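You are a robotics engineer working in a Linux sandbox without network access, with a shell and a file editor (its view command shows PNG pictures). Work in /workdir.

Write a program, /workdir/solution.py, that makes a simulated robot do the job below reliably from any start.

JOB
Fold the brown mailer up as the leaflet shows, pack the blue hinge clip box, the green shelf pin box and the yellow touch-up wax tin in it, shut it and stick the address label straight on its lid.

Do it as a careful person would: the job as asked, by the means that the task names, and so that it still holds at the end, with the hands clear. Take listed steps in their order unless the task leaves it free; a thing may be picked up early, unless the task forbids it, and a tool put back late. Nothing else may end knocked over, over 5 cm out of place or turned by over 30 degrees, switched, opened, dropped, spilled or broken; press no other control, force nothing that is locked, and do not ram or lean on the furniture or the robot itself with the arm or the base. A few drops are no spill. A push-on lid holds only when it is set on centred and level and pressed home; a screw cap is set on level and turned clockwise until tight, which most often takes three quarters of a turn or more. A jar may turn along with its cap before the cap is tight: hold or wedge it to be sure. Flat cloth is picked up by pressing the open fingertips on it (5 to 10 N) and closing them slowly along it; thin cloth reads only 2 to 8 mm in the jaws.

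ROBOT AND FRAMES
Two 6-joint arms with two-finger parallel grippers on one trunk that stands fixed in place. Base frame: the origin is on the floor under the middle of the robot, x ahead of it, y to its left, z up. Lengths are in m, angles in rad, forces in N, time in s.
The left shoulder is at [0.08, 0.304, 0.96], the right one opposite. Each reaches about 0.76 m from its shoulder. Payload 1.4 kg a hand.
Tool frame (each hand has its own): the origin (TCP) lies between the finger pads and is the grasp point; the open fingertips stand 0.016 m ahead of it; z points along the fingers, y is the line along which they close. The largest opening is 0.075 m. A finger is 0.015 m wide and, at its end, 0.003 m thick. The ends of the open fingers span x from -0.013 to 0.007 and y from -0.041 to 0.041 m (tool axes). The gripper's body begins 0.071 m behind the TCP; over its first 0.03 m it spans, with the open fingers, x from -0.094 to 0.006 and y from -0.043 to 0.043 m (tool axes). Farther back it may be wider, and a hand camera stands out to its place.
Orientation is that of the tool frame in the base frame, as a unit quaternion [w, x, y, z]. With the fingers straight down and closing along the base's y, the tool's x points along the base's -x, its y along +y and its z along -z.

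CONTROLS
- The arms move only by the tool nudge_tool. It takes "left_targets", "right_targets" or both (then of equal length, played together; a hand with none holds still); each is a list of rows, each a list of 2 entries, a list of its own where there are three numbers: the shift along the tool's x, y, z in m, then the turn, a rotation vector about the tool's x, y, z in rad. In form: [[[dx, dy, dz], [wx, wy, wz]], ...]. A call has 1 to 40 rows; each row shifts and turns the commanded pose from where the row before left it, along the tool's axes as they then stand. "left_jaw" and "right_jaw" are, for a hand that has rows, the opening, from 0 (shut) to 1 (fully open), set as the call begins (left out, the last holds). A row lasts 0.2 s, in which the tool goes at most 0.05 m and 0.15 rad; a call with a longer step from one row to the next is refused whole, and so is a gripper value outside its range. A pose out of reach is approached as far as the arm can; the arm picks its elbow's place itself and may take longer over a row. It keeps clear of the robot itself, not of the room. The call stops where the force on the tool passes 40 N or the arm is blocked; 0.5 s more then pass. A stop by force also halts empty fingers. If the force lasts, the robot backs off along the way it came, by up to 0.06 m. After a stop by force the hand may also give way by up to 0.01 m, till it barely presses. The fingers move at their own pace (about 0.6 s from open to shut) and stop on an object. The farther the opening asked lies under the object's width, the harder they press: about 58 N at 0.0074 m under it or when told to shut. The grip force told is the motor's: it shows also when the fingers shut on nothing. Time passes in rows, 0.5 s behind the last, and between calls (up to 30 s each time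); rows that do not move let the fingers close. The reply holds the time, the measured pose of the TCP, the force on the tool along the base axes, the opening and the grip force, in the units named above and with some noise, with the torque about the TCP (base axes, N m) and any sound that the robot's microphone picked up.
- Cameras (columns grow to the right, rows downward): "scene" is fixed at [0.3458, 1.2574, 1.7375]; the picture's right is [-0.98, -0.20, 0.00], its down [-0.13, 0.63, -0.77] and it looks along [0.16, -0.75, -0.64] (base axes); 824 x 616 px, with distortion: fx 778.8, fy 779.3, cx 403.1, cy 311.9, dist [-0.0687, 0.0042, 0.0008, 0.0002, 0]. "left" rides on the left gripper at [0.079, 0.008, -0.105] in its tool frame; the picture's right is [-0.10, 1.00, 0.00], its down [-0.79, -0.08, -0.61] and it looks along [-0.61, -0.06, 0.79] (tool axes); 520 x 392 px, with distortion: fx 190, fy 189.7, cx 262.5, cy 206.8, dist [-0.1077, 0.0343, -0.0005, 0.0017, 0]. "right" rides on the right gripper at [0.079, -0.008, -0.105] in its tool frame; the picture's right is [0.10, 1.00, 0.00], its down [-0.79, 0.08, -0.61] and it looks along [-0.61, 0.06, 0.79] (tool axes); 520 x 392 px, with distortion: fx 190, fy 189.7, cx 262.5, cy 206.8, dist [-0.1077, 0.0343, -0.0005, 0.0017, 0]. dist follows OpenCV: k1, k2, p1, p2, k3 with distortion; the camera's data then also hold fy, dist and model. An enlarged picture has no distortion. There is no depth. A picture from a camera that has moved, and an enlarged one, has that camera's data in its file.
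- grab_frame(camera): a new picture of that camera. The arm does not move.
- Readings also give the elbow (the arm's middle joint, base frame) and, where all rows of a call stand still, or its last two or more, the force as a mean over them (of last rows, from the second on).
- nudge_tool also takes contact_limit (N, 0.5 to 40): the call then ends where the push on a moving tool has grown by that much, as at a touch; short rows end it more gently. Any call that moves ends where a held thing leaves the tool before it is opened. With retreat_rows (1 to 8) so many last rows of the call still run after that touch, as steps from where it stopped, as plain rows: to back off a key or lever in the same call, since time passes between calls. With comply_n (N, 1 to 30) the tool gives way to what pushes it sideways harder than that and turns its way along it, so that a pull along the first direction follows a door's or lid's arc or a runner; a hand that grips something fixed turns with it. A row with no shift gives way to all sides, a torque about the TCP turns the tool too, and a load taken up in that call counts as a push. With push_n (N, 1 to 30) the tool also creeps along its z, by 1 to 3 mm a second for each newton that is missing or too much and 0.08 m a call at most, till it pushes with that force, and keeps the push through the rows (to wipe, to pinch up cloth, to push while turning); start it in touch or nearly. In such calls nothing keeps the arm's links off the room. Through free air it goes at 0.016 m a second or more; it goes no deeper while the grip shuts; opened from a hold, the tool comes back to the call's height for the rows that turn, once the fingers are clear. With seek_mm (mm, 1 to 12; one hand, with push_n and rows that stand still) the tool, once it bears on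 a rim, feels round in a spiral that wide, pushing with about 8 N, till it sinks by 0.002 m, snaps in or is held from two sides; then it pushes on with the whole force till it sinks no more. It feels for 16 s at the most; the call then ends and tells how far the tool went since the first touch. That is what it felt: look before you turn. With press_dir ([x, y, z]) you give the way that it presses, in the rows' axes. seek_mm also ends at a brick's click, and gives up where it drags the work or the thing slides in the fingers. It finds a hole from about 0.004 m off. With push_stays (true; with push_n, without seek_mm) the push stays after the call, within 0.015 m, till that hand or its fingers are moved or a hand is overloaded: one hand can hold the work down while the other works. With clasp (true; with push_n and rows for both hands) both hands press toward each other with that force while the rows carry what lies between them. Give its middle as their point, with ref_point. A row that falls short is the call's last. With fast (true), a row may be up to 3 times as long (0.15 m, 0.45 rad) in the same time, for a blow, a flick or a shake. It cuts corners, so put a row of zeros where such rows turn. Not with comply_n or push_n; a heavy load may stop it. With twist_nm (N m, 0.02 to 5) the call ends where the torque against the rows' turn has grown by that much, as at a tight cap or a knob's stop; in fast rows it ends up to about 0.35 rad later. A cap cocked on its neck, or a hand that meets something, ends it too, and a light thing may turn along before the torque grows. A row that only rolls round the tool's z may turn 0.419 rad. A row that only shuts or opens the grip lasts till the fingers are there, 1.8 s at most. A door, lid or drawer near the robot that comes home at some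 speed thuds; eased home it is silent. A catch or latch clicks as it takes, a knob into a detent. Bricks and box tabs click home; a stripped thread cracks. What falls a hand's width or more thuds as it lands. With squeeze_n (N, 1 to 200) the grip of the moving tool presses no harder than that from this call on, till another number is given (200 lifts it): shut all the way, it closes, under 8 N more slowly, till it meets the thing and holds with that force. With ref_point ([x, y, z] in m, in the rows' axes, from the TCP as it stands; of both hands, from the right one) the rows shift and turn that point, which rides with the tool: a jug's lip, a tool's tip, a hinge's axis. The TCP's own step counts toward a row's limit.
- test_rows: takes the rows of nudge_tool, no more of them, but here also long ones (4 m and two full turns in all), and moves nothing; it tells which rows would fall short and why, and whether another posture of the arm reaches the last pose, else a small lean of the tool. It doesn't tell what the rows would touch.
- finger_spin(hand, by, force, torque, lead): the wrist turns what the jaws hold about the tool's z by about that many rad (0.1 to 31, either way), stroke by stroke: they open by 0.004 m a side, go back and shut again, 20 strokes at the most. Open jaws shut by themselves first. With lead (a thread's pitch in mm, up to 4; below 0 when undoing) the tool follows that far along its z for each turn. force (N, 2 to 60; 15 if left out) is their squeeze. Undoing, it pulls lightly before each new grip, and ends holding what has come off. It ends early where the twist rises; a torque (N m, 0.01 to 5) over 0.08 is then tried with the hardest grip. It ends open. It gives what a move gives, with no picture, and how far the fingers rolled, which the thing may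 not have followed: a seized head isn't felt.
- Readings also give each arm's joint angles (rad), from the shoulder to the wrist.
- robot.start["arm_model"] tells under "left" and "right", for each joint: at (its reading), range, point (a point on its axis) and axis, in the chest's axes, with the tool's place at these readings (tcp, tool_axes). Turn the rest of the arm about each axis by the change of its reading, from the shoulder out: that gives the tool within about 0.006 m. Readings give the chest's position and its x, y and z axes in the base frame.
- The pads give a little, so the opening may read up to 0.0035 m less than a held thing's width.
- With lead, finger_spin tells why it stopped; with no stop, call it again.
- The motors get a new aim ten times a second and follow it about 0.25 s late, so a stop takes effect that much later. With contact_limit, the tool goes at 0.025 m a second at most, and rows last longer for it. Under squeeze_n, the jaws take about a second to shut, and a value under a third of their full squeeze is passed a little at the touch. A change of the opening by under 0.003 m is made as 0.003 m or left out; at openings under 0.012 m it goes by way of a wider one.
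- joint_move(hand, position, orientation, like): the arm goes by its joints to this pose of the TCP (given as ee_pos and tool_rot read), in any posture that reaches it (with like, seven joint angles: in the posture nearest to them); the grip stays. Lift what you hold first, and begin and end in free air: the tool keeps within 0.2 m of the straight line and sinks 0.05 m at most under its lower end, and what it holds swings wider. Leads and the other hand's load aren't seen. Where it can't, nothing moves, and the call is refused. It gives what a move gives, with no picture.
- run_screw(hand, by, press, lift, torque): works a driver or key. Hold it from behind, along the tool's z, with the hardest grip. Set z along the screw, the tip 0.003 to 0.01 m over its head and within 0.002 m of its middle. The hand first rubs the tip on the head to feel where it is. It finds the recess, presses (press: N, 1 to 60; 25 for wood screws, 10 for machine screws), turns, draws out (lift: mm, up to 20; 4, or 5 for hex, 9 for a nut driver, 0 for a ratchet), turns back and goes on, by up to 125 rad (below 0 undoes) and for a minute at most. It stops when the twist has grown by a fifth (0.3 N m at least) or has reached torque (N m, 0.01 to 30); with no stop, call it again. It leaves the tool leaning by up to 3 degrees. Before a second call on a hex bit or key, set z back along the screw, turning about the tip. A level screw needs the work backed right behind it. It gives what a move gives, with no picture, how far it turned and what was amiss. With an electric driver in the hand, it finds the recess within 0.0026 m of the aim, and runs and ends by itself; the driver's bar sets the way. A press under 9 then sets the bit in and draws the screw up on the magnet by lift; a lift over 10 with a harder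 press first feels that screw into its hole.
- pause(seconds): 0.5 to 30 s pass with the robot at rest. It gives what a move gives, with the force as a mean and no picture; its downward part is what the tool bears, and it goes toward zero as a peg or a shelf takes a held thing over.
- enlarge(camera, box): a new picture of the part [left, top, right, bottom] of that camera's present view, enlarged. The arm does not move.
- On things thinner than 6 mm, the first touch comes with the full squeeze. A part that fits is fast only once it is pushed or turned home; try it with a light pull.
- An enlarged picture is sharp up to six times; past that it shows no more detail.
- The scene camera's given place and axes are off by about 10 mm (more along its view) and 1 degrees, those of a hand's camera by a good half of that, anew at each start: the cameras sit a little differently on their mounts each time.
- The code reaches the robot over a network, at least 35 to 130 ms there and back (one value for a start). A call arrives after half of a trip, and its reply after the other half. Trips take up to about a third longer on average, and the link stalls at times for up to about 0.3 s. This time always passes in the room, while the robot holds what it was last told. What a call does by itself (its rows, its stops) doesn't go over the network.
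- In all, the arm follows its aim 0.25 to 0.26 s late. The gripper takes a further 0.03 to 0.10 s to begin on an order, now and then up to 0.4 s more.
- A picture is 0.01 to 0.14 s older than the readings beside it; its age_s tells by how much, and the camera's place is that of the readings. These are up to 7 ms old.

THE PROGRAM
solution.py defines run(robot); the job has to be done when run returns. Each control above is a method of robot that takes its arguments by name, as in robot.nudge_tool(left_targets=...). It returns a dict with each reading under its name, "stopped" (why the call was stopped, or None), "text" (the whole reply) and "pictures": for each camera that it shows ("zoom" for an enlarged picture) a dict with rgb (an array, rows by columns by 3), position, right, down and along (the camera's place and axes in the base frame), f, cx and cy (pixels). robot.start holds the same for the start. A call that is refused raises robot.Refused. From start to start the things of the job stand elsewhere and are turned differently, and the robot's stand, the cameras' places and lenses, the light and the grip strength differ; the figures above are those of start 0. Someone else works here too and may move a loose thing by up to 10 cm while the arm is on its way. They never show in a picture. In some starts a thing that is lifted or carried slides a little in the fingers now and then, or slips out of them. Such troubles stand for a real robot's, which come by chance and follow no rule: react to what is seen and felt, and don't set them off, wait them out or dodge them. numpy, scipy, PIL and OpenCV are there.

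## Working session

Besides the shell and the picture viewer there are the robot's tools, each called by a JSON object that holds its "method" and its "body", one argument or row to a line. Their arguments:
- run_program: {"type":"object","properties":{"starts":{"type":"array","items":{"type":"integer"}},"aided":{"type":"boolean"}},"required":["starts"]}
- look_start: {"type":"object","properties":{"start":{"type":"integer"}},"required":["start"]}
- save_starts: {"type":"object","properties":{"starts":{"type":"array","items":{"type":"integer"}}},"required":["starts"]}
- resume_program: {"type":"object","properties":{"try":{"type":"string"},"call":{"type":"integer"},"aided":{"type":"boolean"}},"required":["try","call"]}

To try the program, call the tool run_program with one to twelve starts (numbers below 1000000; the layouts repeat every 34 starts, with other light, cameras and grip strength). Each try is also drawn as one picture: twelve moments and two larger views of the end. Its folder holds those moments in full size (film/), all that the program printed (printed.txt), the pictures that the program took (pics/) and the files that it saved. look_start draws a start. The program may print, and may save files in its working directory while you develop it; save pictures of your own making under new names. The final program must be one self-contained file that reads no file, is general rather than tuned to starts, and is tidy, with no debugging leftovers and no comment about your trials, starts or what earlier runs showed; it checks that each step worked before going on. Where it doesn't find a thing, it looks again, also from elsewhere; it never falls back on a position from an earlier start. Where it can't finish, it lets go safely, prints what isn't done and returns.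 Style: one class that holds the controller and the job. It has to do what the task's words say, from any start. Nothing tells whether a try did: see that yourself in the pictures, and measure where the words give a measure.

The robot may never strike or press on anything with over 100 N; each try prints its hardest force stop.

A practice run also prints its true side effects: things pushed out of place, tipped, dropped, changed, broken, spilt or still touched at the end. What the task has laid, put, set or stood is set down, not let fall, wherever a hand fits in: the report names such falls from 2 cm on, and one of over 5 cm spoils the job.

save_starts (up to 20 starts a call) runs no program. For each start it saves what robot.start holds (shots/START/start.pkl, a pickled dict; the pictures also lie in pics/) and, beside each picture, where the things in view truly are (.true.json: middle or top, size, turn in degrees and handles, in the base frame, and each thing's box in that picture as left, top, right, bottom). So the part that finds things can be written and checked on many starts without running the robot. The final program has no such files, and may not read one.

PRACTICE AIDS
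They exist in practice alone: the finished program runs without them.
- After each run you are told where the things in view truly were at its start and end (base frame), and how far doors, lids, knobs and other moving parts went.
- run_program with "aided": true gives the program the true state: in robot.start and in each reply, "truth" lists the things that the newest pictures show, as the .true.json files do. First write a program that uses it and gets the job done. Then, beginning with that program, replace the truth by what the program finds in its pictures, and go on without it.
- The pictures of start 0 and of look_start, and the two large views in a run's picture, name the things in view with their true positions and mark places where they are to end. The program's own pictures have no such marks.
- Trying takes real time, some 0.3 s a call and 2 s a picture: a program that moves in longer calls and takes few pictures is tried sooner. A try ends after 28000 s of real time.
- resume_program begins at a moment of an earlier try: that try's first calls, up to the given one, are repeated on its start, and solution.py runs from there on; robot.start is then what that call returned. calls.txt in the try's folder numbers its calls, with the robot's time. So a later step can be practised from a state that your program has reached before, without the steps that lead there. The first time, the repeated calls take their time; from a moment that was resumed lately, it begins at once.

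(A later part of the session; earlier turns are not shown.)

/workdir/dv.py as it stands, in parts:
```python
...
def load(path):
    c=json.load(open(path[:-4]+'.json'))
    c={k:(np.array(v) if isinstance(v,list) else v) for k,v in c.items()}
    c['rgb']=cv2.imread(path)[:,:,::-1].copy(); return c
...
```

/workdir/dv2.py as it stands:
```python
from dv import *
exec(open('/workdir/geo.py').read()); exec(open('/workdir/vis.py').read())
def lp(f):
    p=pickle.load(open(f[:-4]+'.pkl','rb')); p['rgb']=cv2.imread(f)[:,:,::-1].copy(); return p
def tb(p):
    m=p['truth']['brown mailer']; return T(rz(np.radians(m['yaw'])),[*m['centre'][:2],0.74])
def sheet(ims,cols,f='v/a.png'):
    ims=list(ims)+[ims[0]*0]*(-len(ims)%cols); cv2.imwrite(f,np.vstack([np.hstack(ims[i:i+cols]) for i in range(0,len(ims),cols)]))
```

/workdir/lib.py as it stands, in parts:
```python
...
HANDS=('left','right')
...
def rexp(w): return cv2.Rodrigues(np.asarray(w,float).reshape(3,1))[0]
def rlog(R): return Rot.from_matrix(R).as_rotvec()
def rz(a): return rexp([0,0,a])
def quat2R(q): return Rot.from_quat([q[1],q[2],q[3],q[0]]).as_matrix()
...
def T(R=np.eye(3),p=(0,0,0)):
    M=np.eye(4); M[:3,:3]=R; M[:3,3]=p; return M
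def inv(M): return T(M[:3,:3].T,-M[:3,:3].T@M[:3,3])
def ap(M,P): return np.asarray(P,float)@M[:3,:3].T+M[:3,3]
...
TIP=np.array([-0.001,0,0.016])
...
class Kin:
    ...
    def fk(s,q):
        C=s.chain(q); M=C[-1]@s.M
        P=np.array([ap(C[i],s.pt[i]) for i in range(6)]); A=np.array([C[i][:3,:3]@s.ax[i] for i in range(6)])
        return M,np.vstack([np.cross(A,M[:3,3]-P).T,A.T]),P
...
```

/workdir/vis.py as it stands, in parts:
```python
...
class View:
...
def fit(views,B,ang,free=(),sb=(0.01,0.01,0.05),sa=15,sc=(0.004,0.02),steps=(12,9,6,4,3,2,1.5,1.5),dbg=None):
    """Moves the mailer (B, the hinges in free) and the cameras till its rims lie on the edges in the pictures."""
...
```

View /workdir/v/a.png

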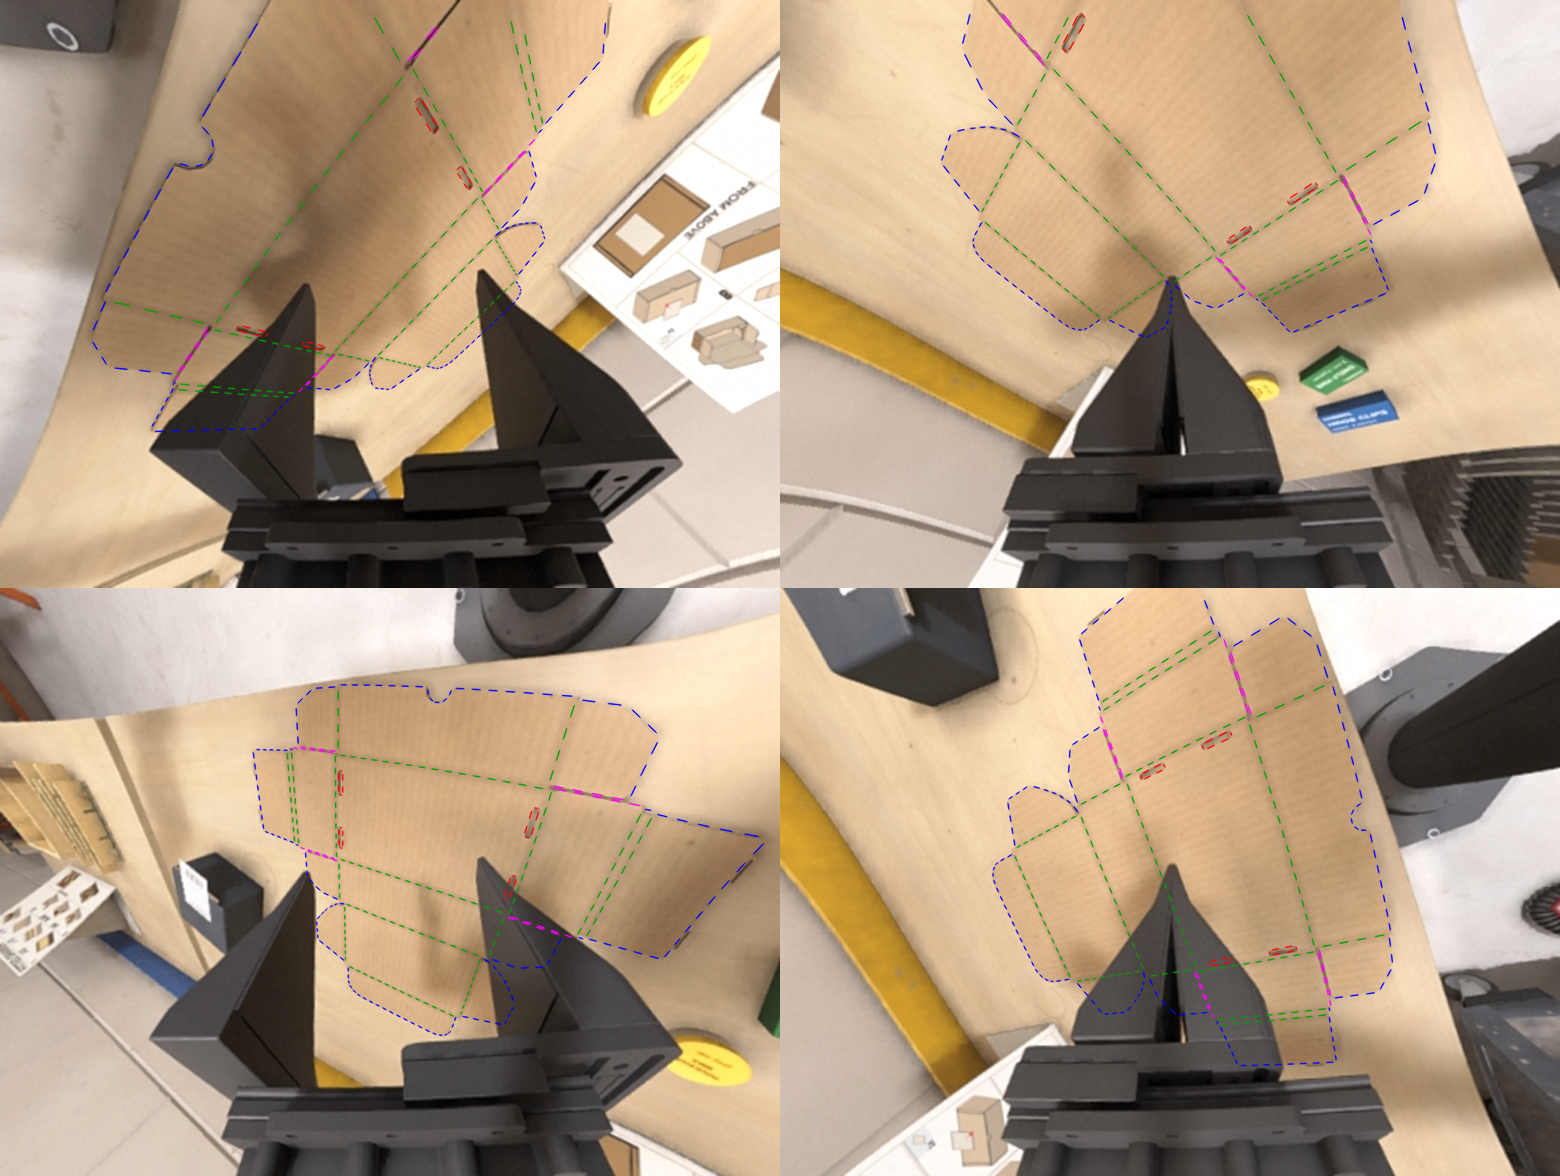

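```bash
cd /workdir; cat > t1.py <<'EOF'
from dv2 import *
st=pickle.load(open('shots/32/start.pkl','rb')); out={}
for h in HANDS:
    fs=sorted(glob.glob(f'runs/008_start32/p*_{h}*.png')); out[h]=[]
    for f in fs:
        p=lp(f); v=View(p); B=tb(p)
        _,_,info=fit([v],B,{},sb=(1e-5,)*3,sc=(0.02,0.08),steps=(16,12,9,6,4,3,2,1.5,1.5,1.2))
        out[h].append(dict(f=f,read=v.read,pose=v.pose,H=info['H'][3:,3:],score=info['score'],n=info['n'],r=p['r'],B=B,cmd=p['cmd'][h]))
    print(h,[(o['f'][18:21],round(o['score'],2)) for o in out[h] if o['score']<0.5], {tuple(o['B'][:2,3]) for o in out[h]})
pickle.dump(out,open('v/cal.pkl','wb'))
EOF
python3 t1.py; cat > t2.py <<'EOF'
from dv2 import *
from scipy.optimize import least_squares
st=pickle.load(open('shots/32/start.pkl','rb')); out=pickle.load(open('v/cal.pkl','rb'))
for h in HANDS:
    K=Kin(st['arm_model'][h]); O=[o for o in out[h] if o['score']>0.45 and np.allclose(o['B'],out[h][0]['B']) and o['f'][-5]!='z'][:26]
    Q=np.array([np.array(o['r'][h+'_joint angles'])[[0,1,3,4,5,6]] for o in O])
    TR=[T(quat2R(o['r'][h+'_tool_rot']),o['r'][h+'_ee_pos']) for o in O]; C=[inv(t)@o['read'] for t,o in zip(TR,O)]
    print(h,len(O))
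    for o,t,c,q in list(zip(O,TR,C,Q))[:14]:
        M=o['pose']@inv(c); print(np.round(q,2),'tip',np.round((ap(M,TIP)-ap(t,TIP))*1e3,1),'rot tool',np.round(np.degrees(rlog(t[:3,:3].T@M[:3,:3])),1),'base',np.round(np.degrees(rlog(M[:3,:3]@t[:3,:3].T)),1))
    def res(x,mode):
        r=[]
        for o,t,c,q in zip(O,TR,C,Q):
            F,J,P=K.fk(q); g=J[2]  
            dq=x[:6]+(x[12:18]*g if mode>0 else 0)
            M=K.fk(q+dq)[0]@inv(F)@t@T(rexp(x[9:12]),x[6:9])
            if mode>1: M=T(p=x[18:21])@T(p=[0,0,.96])@T(rexp(x[21:24]))@T(p=[0,0,-.96])@M
            Tt=o['pose']@inv(c); r.append(np.r_[(ap(M,TIP)-ap(Tt,TIP))*1e3,np.degrees(rlog(M[:3,:3]@Tt[:3,:3].T))*3])
        return np.r_[np.ravel(r),x*10]
    for mode in (0,1,2):
        s=least_squares(res,np.zeros(24),args=(mode,)); r=s.fun[:-24].reshape(-1,6)
        print(mode,'rms mm',np.sqrt((r[:,:3]**2).mean(0)).round(2),'deg',(np.sqrt((r[:,3:]**2).mean(0))/3).round(2),'\n  dq',np.degrees(s.x[:6]).round(2),'mount',(s.x[6:9]*1e3).round(1),np.degrees(s.x[9:12]).round(2),'sag',s.x[12:18].round(3),'base',s.x[18:].round(4))
EOF
python3 t2.py
```

```text
left [] {(np.float64(0.419), np.float64(-0.012)), (np.float64(0.418), np.float64(-0.009)), (np.float64(0.434), np.float64(-0.024)), (np.float64(0.419), np.float64(-0.011)), (np.float64(0.427), np.float64(-0.019))}
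right [] {(np.float64(0.432), np.float64(-0.016)), (np.float64(0.431), np.float64(-0.019)), (np.float64(0.443), np.float64(-0.008)), (np.float64(0.43), np.float64(-0.021)), (np.float64(0.451), np.float64(-0.002))}
left 26
[0.93 0.78 1.38 0.84 2.09 0.06] tip [  7.2  -3.8 -13.6] rot tool [ 0.2 -0.5 -4.7] base [-2.7 -1.1  3.8]
[0.52 0.72 1.21 1.04 1.6  1.28] tip [  8.2   4.7 -10.7] rot tool [ 1.6  0.6 -3.8] base [-2.1 -0.4  3.5]
[0.42 0.74 1.26 1.09 1.08 0.43] tip [  6.2  -6.2 -10.9] rot tool [ 1.  -0.6 -3.1] base [-0.4  0.9  3.2]
[0.55 0.55 1.69 0.57 1.27 1.67] tip [  6.4   5.9 -11.3] rot tool [ 1.1  1.  -3.7] base [-1.8  1.1  3.4]
[0.5  0.69 1.3  1.25 1.48 1.46] tip [  5.7   6.6 -13.3] rot tool [ 1.8  1.  -3.8] base [-1.3 -0.7  4.1]
[ 1.04  0.72  1.35  0.73  1.98 -0.21] tip [  3.6  -7.8 -13.3] rot tool [ 0.  -0.6 -4.2] base [-2.6  0.   3.4]
[0.65 0.94 1.03 0.74 1.43 0.19] tip [ 6.4 -8.  -7. ] rot tool [ 0.7 -0.6 -3.2] base [-1.6  1.   2.8]
[ 0.53  0.75  1.23  1.09  1.4  -0.41] tip [  1.5 -10.9 -11.7] rot tool [-0.2 -1.3 -3.7] base [-0.8 -0.2  3.8]
[ 0.64  0.81  1.16  1.03  1.51 -0.22] tip [  4.3  -8.2 -11. ] rot tool [ 0.  -0.9 -4. ] base [-1. -0.  4.]
[0.47 0.95 1.09 1.14 1.5  1.17] tip [  7.7   3.9 -13.6] rot tool [ 1.4  0.3 -3.9] base [-1.  -0.6  4. ]
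[0.77 1.12 0.92 1.02 2.   0.2 ] tip [  9.3  -1.2 -14.5] rot tool [ 0.4 -0.5 -4.7] base [-2.2 -1.3  4. ]
[0.65 0.91 1.07 1.22 1.83 0.45] tip [  8.5  -2.4 -14.9] rot tool [ 1.  -0.7 -4.4] base [-1.6 -1.5  4. ]
[0.58 0.75 1.49 0.34 1.2  0.78] tip [ 7.7 -4.6 -6.3] rot tool [ 0.9  0.1 -3.1] base [-1.6  1.7  2.3]
[0.64 0.74 1.16 1.13 1.47 1.14] tip [  8.9   3.2 -12.9] rot tool [ 1.3  0.2 -4. ] base [-1.4  0.1  4. ]
0 rms mm [2.87 2.57 3.06] deg [0.44 0.5  0.21] 
  dq [-0.49 -1.21  3.3  -3.12 -0.63  4.07] mount [-7.8 -2.   9.1] [-0.1   0.38  0.63] sag [0. 0. 0. 0. 0. 0.] base [0. 0. 0. 0. 0. 0.]
1 rms mm [2.86 2.46 2.88] deg [0.43 0.47 0.19] 
  dq [-0.47 -4.23  5.09 -3.26 -0.6   3.22] mount [-8.2 -2.6 10.1] [-0.1   0.45 -0.25] sag [ 0.    -0.108  0.103 -0.077 -0.012 -0.048] base [0. 0. 0. 0. 0. 0.]
2 rms mm [2.73 2.4  2.74] deg [0.42 0.41 0.17] 
  dq [-0.22 -1.85  2.73 -1.94 -1.11  3.24] mount [-8.5 -2.1 10.3] [-0.03  0.5  -0.35] sag [ 0.    -0.067  0.076 -0.099 -0.019 -0.018] base [-0.0023  0.0019 -0.0057  0.0001 -0.0186  0.0047]
right 26
[0.91 0.44 1.9  0.57 2.21 0.04] tip [ 1.8 -3.3 -4.5] rot tool [ 1.3 -0.2  3. ] base [ 1.1 -1.7 -2.5]
[0.64 0.98 0.99 0.9  1.45 0.04] tip [-0.5  0.7 -6.8] rot tool [ 1.7 -0.4  2.5] base [-0.8 -0.6 -2.9]
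[0.64 0.74 1.27 1.04 1.55 0.55] tip [ 0.6 -0.2 -6.8] rot tool [ 1.2 -1.   3. ] base [-1.  -0.9 -3.1]
[0.47 0.65 1.42 1.24 1.59 1.73] tip [ 2.3  1.2 -6.6] rot tool [-0.4 -1.   2.8] base [-1.2 -0.9 -2.6]
[0.59 0.46 1.96 0.49 1.65 0.52] tip [ 1.5 -0.3 -5.5] rot tool [ 1.3 -1.   3. ] base [-0.5 -0.9 -3.3]
[ 0.76  0.74  1.54  0.53  1.6  -0.51] tip [ 1.7 -2.6 -6.2] rot tool [1.5 0.3 2.9] base [ 0.1 -0.8 -3.2]
[ 0.43  0.54  1.62  0.92  1.04 -0.87] tip [-3.4  0.5 -5.8] rot tool [1.5 0.3 2.5] base [-1.1  0.  -2.7]
[0.81 0.83 1.22 0.93 1.65 0.04] tip [ 0.7 -1.1 -6.6] rot tool [ 1.5 -0.2  2.9] base [-0.5 -1.  -3.1]
[0.49 0.42 1.82 0.42 1.62 1.25] tip [ 1.6  1.9 -4.1] rot tool [ 0.5 -1.2  2.5] base [ 0.   0.  -2.8]
[0.41 0.66 1.76 0.31 1.12 1.78] tip [ 2.1  2.4 -4.3] rot tool [ 0.  -1.1  2.5] base [-0.7  1.1 -2.4]
[0.4  0.88 1.14 1.16 1.22 0.78] tip [ 0.6  1.3 -5.8] rot tool [ 0.8 -1.4  2.9] base [-1.7 -0.1 -2.8]
[0.41 0.73 1.4  0.95 1.44 0.76] tip [ 0.4 -0.  -5.4] rot tool [ 0.9 -1.1  3.1] base [-1.3 -0.3 -3.1]
[0.33 0.72 1.4  0.67 1.47 0.93] tip [ 0.4  2.2 -4.5] rot tool [ 1.  -1.1  2.6] base [-0.6  0.2 -2.9]
[0.4  0.39 1.93 0.51 1.45 1.62] tip [ 3.3 -0.2 -4.7] rot tool [ 0.  -1.4  2.8] base [-0.6  0.2 -3.1]
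0 rms mm [0.92 0.95 0.63] deg [0.19 0.2  0.18] 
  dq [ 0.07 -0.25  0.64 -0.64  0.92  1.77] mount [1.6 0.8 4.9] [ 0.61 -0.21  1.05] sag [0. 0. 0. 0. 0. 0.] base [0. 0. 0. 0. 0. 0.]
1 rms mm [0.91 0.88 0.59] deg [0.16 0.18 0.18] 
  dq [ 0.07 -1.09  0.93 -0.61  0.97  1.84] mount [1.7 1.  5.8] [ 0.56 -0.15  1.  ] sag [-0.    -0.028  0.018 -0.048 -0.007 -0.027] base [0. 0. 0. 0. 0. 0.]
2 rms mm [0.82 0.79 0.36] deg [0.12 0.11 0.17] 
  dq [-0.1  -0.07  0.97 -0.64  0.58  1.62] mount [1.7 0.9 6.2] [ 0.48 -0.11  1.08] sag [ 0.    -0.021  0.023 -0.058 -0.051 -0.03 ] base [-0.0009  0.002   0.0001  0.0015 -0.0158 -0.0018]
```

```bash
cd /workdir; cat > t2.py <<'EOF'
from dv2 import *
from scipy.optimize import least_squares
st=pickle.load(open('shots/32/start.pkl','rb')); out=pickle.load(open('v/cal.pkl','rb'))
for h in HANDS:
    K=Kin(st['arm_model'][h]); O=[o for o in out[h] if o['score']>0.45 and np.allclose(o['B'],out[h][0]['B']) and o['f'][-5]!='z'][:26]
    Q=np.array([np.array(o['r'][h+'_joint angles'])[[0,1,3,4,5,6]] for o in O])
    TR=[T(quat2R(o['r'][h+'_tool_rot']),o['r'][h+'_ee_pos']) for o in O]; C=[inv(t)@o['read'] for t,o in zip(TR,O)]
    def grav(q):
        F,J,P=K.fk(q); com=ap(F,[-0.04,0,-0.1]); return J[2]+np.cross(J[3:].T,com-F[:3,3])[:,2]
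    G=np.array([grav(q) for q in Q])
    def res(x,mode,raw=False):
        r=[]
        for o,t,c,q,g in zip(O,TR,C,Q,G):
            F,J,P=K.fk(q)
            dq=x[:6]+(x[12:18]*g if mode>0 else 0)+(x[24:30]*np.tanh(g/0.005) if mode>1 else 0)
            M=K.fk(q+dq)[0]@inv(F)@t@T(rexp(x[9:12]),x[6:9])
            M=T(p=x[18:21])@T(p=[.42,0,.74])@T(rexp([0,0,x[23]]))@T(p=[-.42,0,-.74])@M
            Tt=o['pose']@inv(c); e=np.r_[(ap(M,TIP)-ap(Tt,TIP)),rlog(M[:3,:3]@Tt[:3,:3].T)]
            r.append(np.degrees(np.linalg.solve(J,e)) if raw else e*np.repeat([1e3,57*3],3))
        return np.array(r) if raw else np.r_[np.ravel(r),x*10,x[18:21]*1000]
    for mode in (0,1,2):
        s=least_squares(res,np.zeros(30),args=(mode,)); r=s.fun[:-33].reshape(-1,6)
        print(mode,'rms mm',np.sqrt((r[:,:3]**2).mean(0)).round(2),'deg',(np.sqrt((r[:,3:]**2).mean(0))/3).round(2),'\n  dq',np.degrees(s.x[:6]).round(2),'mount',(s.x[6:9]*1e3).round(1),np.degrees(s.x[9:12]).round(2),'sag',s.x[12:18].round(3),'base',s.x[18:24].round(4),'bl',np.degrees(s.x[24:]).round(2))
        if mode==0 and h=='left':
            for o,q,g,e,ee in zip(O,Q,G,res(s.x,0,True),r): print(q.round(2),g[3:].round(2),e.round(1),ee[:3].round(1),round(o['score'],2))
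EOF
python3 t2.py
```

```text
0 rms mm [2.78 2.53 2.98] deg [0.43 0.48 0.2 ] 
  dq [-0.46 -0.66  2.25 -2.73 -0.64  3.65] mount [-7.8 -2.1  9.7] [-0.11  0.45  0.3 ] sag [-0. -0.  0. -0. -0.  0.] base [-0.0024  0.002   0.0001  0.      0.      0.0023] bl [0. 0. 0. 0. 0. 0.]
[0.93 0.78 1.38 0.84 2.09 0.06] [-0.01  0.03 -0.  ] [ 0.   0.   0.   0.3 -0.3 -0.1] [-1.6  0.3 -0.7] 0.62
[0.52 0.72 1.21 1.04 1.6  1.28] [-0.02 -0.    0.  ] [-0.1  1.  -1.4  0.9  0.   0.1] [ 2.1 -0.4 -1.3] 0.59
[0.42 0.74 1.26 1.09 1.08 0.43] [-0.   -0.03  0.  ] [-0.1  0.1 -0.   0.  -0.1  0. ] [ 0.1  0.4 -0.7] 0.59
[0.55 0.55 1.69 0.57 1.27 1.67] [-0.05 -0.02  0.  ] [ 0.1  0.3 -0.3 -0.  -0.  -0. ] [ 0.5 -1.4 -0.5] 0.53
[0.5  0.69 1.3  1.25 1.48 1.46] [ 0.01 -0.01 -0.  ] [ 0.1  1.  -1.1  0.7  0.  -0. ] [ 0.8 -0.9 -2.2] 0.59
[ 1.04  0.72  1.35  0.73  1.98 -0.21] [-0.04  0.03 -0.  ] [-0.1 -0.1 -0.1  0.3 -0.2  0.1] [0.  0.9 0.7] 0.6
[0.65 0.94 1.03 0.74 1.43 0.19] [-0.05 -0.01  0.  ] [-0.1  0.2 -0.3  0.1  0.1  0.4] [ 1.3  0.5 -0.1] 0.6
[ 0.53  0.75  1.23  1.09  1.4  -0.41] [-0.01 -0.01  0.  ] [-0.2  0.   0.2  0.2 -0.1 -0.3] [-0.7  2.6 -0.9] 0.61
[ 0.64  0.81  1.16  1.03  1.51 -0.22] [-0.01 -0.    0.  ] [ 0.  -0.2  0.8 -0.5 -0.2 -0.2] [-1.6  0.3 -1.7] 0.6
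[0.47 0.95 1.09 1.14 1.5  1.17] [ 0.01 -0.01 -0.  ] [-0.1  0.6 -0.8  0.5 -0.3 -0.2] [ 0.6  0.1 -0.7] 0.59
[0.77 1.12 0.92 1.02 2.   0.2 ] [-0.01  0.03 -0.  ] [ 0.2  0.4 -1.   0.9 -0.3 -0. ] [-1.3 -1.8  0.5] 0.6
[0.65 0.91 1.07 1.22 1.83 0.45] [ 0.01  0.02 -0.  ] [-0.1  0.4 -0.5  0.7 -0.2 -0.1] [-0.7  0.9 -0.5] 0.61
[0.58 0.75 1.49 0.34 1.2  0.78] [-0.07 -0.02  0.  ] [-0.2 -0.4  0.3 -0.2  0.   0.2] [0.8 1.3 1.5] 0.61
[0.64 0.74 1.16 1.13 1.47 1.14] [-0.01 -0.01  0.  ] [ 0.1  1.  -1.6  0.8 -0.2 -0.1] [ 1.1 -2.7 -0.3] 0.59
[ 0.84  0.82  1.41  0.57  1.62 -0.52] [-0.04  0.01 -0.  ] [ 0.1 -0.6  0.9 -0.4 -0.2 -0.1] [-2.1  0.8  0.6] 0.58
[ 0.67  0.94  1.    1.19  1.58 -0.89] [ 0.  0. -0.] [-0.5 -0.5  1.  -0.4 -0.4 -0.5] [ 0.   3.7 -0.9] 0.59
[ 0.85  1.09  0.84  1.2   1.35 -0.9 ] [ 0.   -0.01  0.  ] [-0.2  0.2 -0.8  0.6 -0.6 -0.5] [ 0.5 -0.9  1.9] 0.6
[ 0.38  0.96  1.12  1.06  1.05 -0.25] [ 0.   -0.03  0.  ] [-0.2 -0.2  0.6 -0.3 -0.1 -0. ] [-0.9  1.3 -0.9] 0.61
[0.37 0.74 1.52 0.89 1.32 1.14] [ 0.   -0.02  0.  ] [ 0.1  0.1  0.2 -0.  -0.   0. ] [-1.4 -0.  -1.2] 0.59
[ 0.94  1.04  0.83  1.13  1.5  -0.41] [-0.02 -0.    0.  ] [ 0.1  0.9 -2.1  1.3 -0.  -0.1] [ 0.8 -2.3  1.9] 0.61
[ 0.55  0.42  2.02  0.38  1.27 -1.12] [-0.04 -0.02 -0.  ] [-0.2 -0.4  1.5 -1.2  0.   0. ] [-3.4  3.4 -3.7] 0.61
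[0.53 0.57 1.58 0.5  1.89 1.28] [-0.06  0.01  0.  ] [ 0.1  0.3 -0.   0.1  0.3  0. ] [-0.5  0.4 -2.5] 0.59
[ 0.64  0.58  1.64  0.47  1.61 -0.57] [-0.06  0.   -0.  ] [ 0.  -0.2  0.9 -0.3  0.1 -0.1] [-2.9  2.  -2.8] 0.6
[ 0.8   1.18  0.62  1.29  2.03 -0.32] [-0.    0.03 -0.  ] [-0.   0.8 -1.6  1.  -0.3 -0.2] [ 0.1 -0.7  0.1] 0.59
[ 0.78  0.74  1.49  0.57  1.94 -0.42] [-0.04  0.02 -0.  ] [-0.2  0.1 -3.   0.2 -0.1  0.1] [ 12.4 -10.2  13.3] 0.58
[ 1.08  1.    1.21  0.94  2.24 -0.14] [ 0.    0.04 -0.  ] [ 0.1 -0.2  0.   0.5 -0.3  0. ] [-1.7  0.4  1.1] 0.62
1 rms mm [2.76 2.4  2.85] deg [0.42 0.46 0.2 ] 
  dq [-0.45 -3.43  2.91 -2.7  -0.6   3.11] mount [-8.2 -2.5 10.9] [-0.11  0.46 -0.3 ] sag [ 0.    -0.087  0.02  -0.082 -0.012 -0.008] base [-0.0018  0.0015 -0.001  -0.      0.      0.0015] bl [0. 0. 0. 0. 0. 0.]
2 rms mm [2.77 2.36 2.85] deg [0.43 0.46 0.19] 
  dq [-0.45 -1.75  1.6  -2.73 -0.63  3.21] mount [-8.3 -2.4 10.9] [-0.13  0.43 -0.19] sag [-0.    -0.09   0.036 -0.039  0.02  -0.   ] base [-0.0017  0.0014 -0.0009 -0.      0.      0.0017] bl [-0.    1.75 -1.6  -0.15 -0.05 -0.21]
0 rms mm [0.9  0.95 0.61] deg [0.16 0.16 0.17] 
  dq [ 0.06 -0.26  0.75 -0.74  0.91  1.66] mount [1.7 0.9 4.8] [ 0.56 -0.19  0.88] sag [-0.  0. -0. -0. -0. -0.] base [ 0.0004  0.0003  0.0004  0.      0.     -0.0051] bl [0. 0. 0. 0. 0. 0.]
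1 rms mm [0.81 0.88 0.5 ] deg [0.13 0.12 0.17] 
  dq [ 0.07 -1.33  0.6  -0.68  0.93  1.72] mount [1.6 0.9 5.9] [ 0.55 -0.16  0.82] sag [-0.    -0.033 -0.015 -0.062 -0.032 -0.003] base [ 0.0005  0.0004  0.      0.      0.     -0.0055] bl [0. 0. 0. 0. 0. 0.]
2 rms mm [0.8  0.84 0.5 ] deg [0.13 0.1  0.17] 
  dq [ 0.07 -0.64  0.26 -0.66  0.94  1.65] mount [1.6 1.  5.9] [ 0.54 -0.17  0.92] sag [-0.    -0.033 -0.016 -0.016 -0.06  -0.   ] base [ 0.0005  0.0004  0.      0.     -0.     -0.0055] bl [-0.    0.64 -0.26 -0.14  0.05 -0.22]
```

```bash
cd /workdir
python3 - <<'EOF'
from dv2 import *
for s in range(34):
    D={}
    for c in ('scene','left','right'):
        for t in json.load(open(f'shots/{s}/pics/000_{c}.true.json'))['things']: D[t['name']]=t
    m=D['brown mailer']; f=D.get('label feeder'); o=f"{s:2d} m({m['centre'][0]:.2f},{m['centre'][1]:.2f},{m['yaw']:.0f})"
    if f:
        C=np.array([[1,1,0],[1,-1,0],[-1,-1,0],[-1,1,0]])*[.06,.059,0]@rz(np.radians(f['yaw'])).T+f['centre']
        o+=f" f x{C[:,0].min():.2f}-{C[:,0].max():.2f} y<{C[:,1].max():.2f}"
    o+=' '+' '.join(f"{k[0]}({D[k]['centre'][0]:.2f},{D[k]['centre'][1]:.2f})" for k in ('blue hinge clip box','green shelf pin box','yellow touch-up wax tin') if k in D)
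    print(o)
EOF
```

```text
 0 m(0.45,0.12,-80) f x0.38-0.54 y<-0.11 b(0.44,0.57) g(0.56,0.53) y(0.67,0.44)
 1 m(0.35,0.12,-93) b(0.42,0.51) g(0.34,0.41) y(0.48,0.36)
 2 m(0.44,0.03,-105) f x0.43-0.59 y<-0.13 b(0.38,0.50) g(0.31,0.26) y(0.38,0.38)
 3 m(0.42,0.00,-120) f x0.32-0.47 y<-0.21 b(0.46,0.30) g(0.32,0.22) y(0.62,0.41)
 4 m(0.46,0.03,-124) f x0.43-0.58 y<-0.30 b(0.39,0.35) g(0.56,0.41) y(0.68,0.24)
 5 m(0.49,-0.03,-89) b(0.53,0.28) g(0.56,0.42) y(0.68,0.25)
 6 m(0.45,0.09,-118) f x0.32-0.48 y<-0.19 b(0.45,0.47) g(0.65,0.36) y(0.46,0.38)
 7 m(0.38,0.15,-106) f x0.35-0.52 y<-0.13 b(0.47,0.44) g(0.56,0.32) y(0.43,0.55)
 8 m(0.43,0.03,-84) b(0.50,0.41) g(0.58,0.30) y(0.68,0.33)
 9 m(0.45,0.06,44) f x0.46-0.63 y<-0.08 b(0.35,0.42) g(0.51,0.31) y(0.39,0.59)
10 m(0.47,0.07,32) b(0.42,0.52) g(0.58,0.29) y(0.54,0.43)
11 m(0.44,0.12,-107) f x0.46-0.58 y<-0.16 b(0.62,0.36) g(0.46,0.45) y(0.61,0.50)
12 m(0.42,0.02,-101) b(0.48,0.28) g(0.59,0.29) y(0.31,0.27)
13 m(0.47,0.02,-135) b(0.54,0.34) g(0.37,0.23) y(0.53,0.24)
14 m(0.45,0.12,-95) b(0.43,0.55) g(0.54,0.38) y(0.69,0.38)
15 m(0.39,0.14,-76) b(0.56,0.49) g(0.29,0.54) y(0.59,0.39)
16 m(0.33,0.02,-93) b(0.36,0.39) g(0.55,0.27) y(0.50,0.38)
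17 m(0.37,0.10,-131) b(0.25,0.30) g(0.29,0.49) y(0.49,0.36)
18 m(0.45,0.11,-80) b(0.53,0.44) g(0.64,0.38) y(0.68,0.48)
19 m(0.40,0.12,-117) f x0.28-0.45 y<-0.14 b(0.39,0.52) g(0.40,0.39) y(0.55,0.48)
20 m(0.34,0.08,-58) b(0.39,0.40) g(0.24,0.41) y(0.53,0.40)
21 m(0.32,-0.02,-124) b(0.30,0.43) g(0.47,0.33) y(0.34,0.21)
22 m(0.44,0.11,-75) f x0.33-0.49 y<-0.14 b(0.46,0.46) g(0.57,0.35) y(0.52,0.57)
23 m(0.42,0.09,-120) f x0.42-0.57 y<-0.17 b(0.40,0.36) g(0.49,0.49) y(0.64,0.32)
24 m(0.44,0.01,-82) b(0.38,0.28) g(0.47,0.40) y(0.59,0.24)
25 m(0.41,0.00,-70) f x0.50-0.64 y<-0.21 b(0.38,0.34) g(0.62,0.36) y(0.50,0.25)
26 m(0.46,0.19,-105) b(0.48,0.46) g(0.63,0.35) y(0.57,0.48)
27 m(0.38,-0.01,-115) b(0.26,0.38) g(0.41,0.40) y(0.30,0.26)
28 m(0.40,-0.05,-101) b(0.35,0.28) g(0.55,0.37) y(0.52,0.21)
29 m(0.47,0.02,-99) b(0.43,0.36) g(0.65,0.29) y(0.53,0.38)
30 m(0.38,0.01,-91) f x0.34-0.49 y<-0.26 b(0.62,0.30) g(0.42,0.42) y(0.52,0.32)
31 m(0.48,0.14,-88) f x0.44-0.60 y<-0.15 b(0.43,0.47) g(0.54,0.51) y(0.66,0.35)
32 m(0.42,-0.01,-96) f x0.49-0.64 y<-0.26 b(0.51,0.39) g(0.49,0.29) y(0.57,0.26)
33 m(0.41,0.16,-57) f x0.43-0.59 y<-0.07 b(0.42,0.44) g(0.37,0.54) y(0.53,0.50)
```

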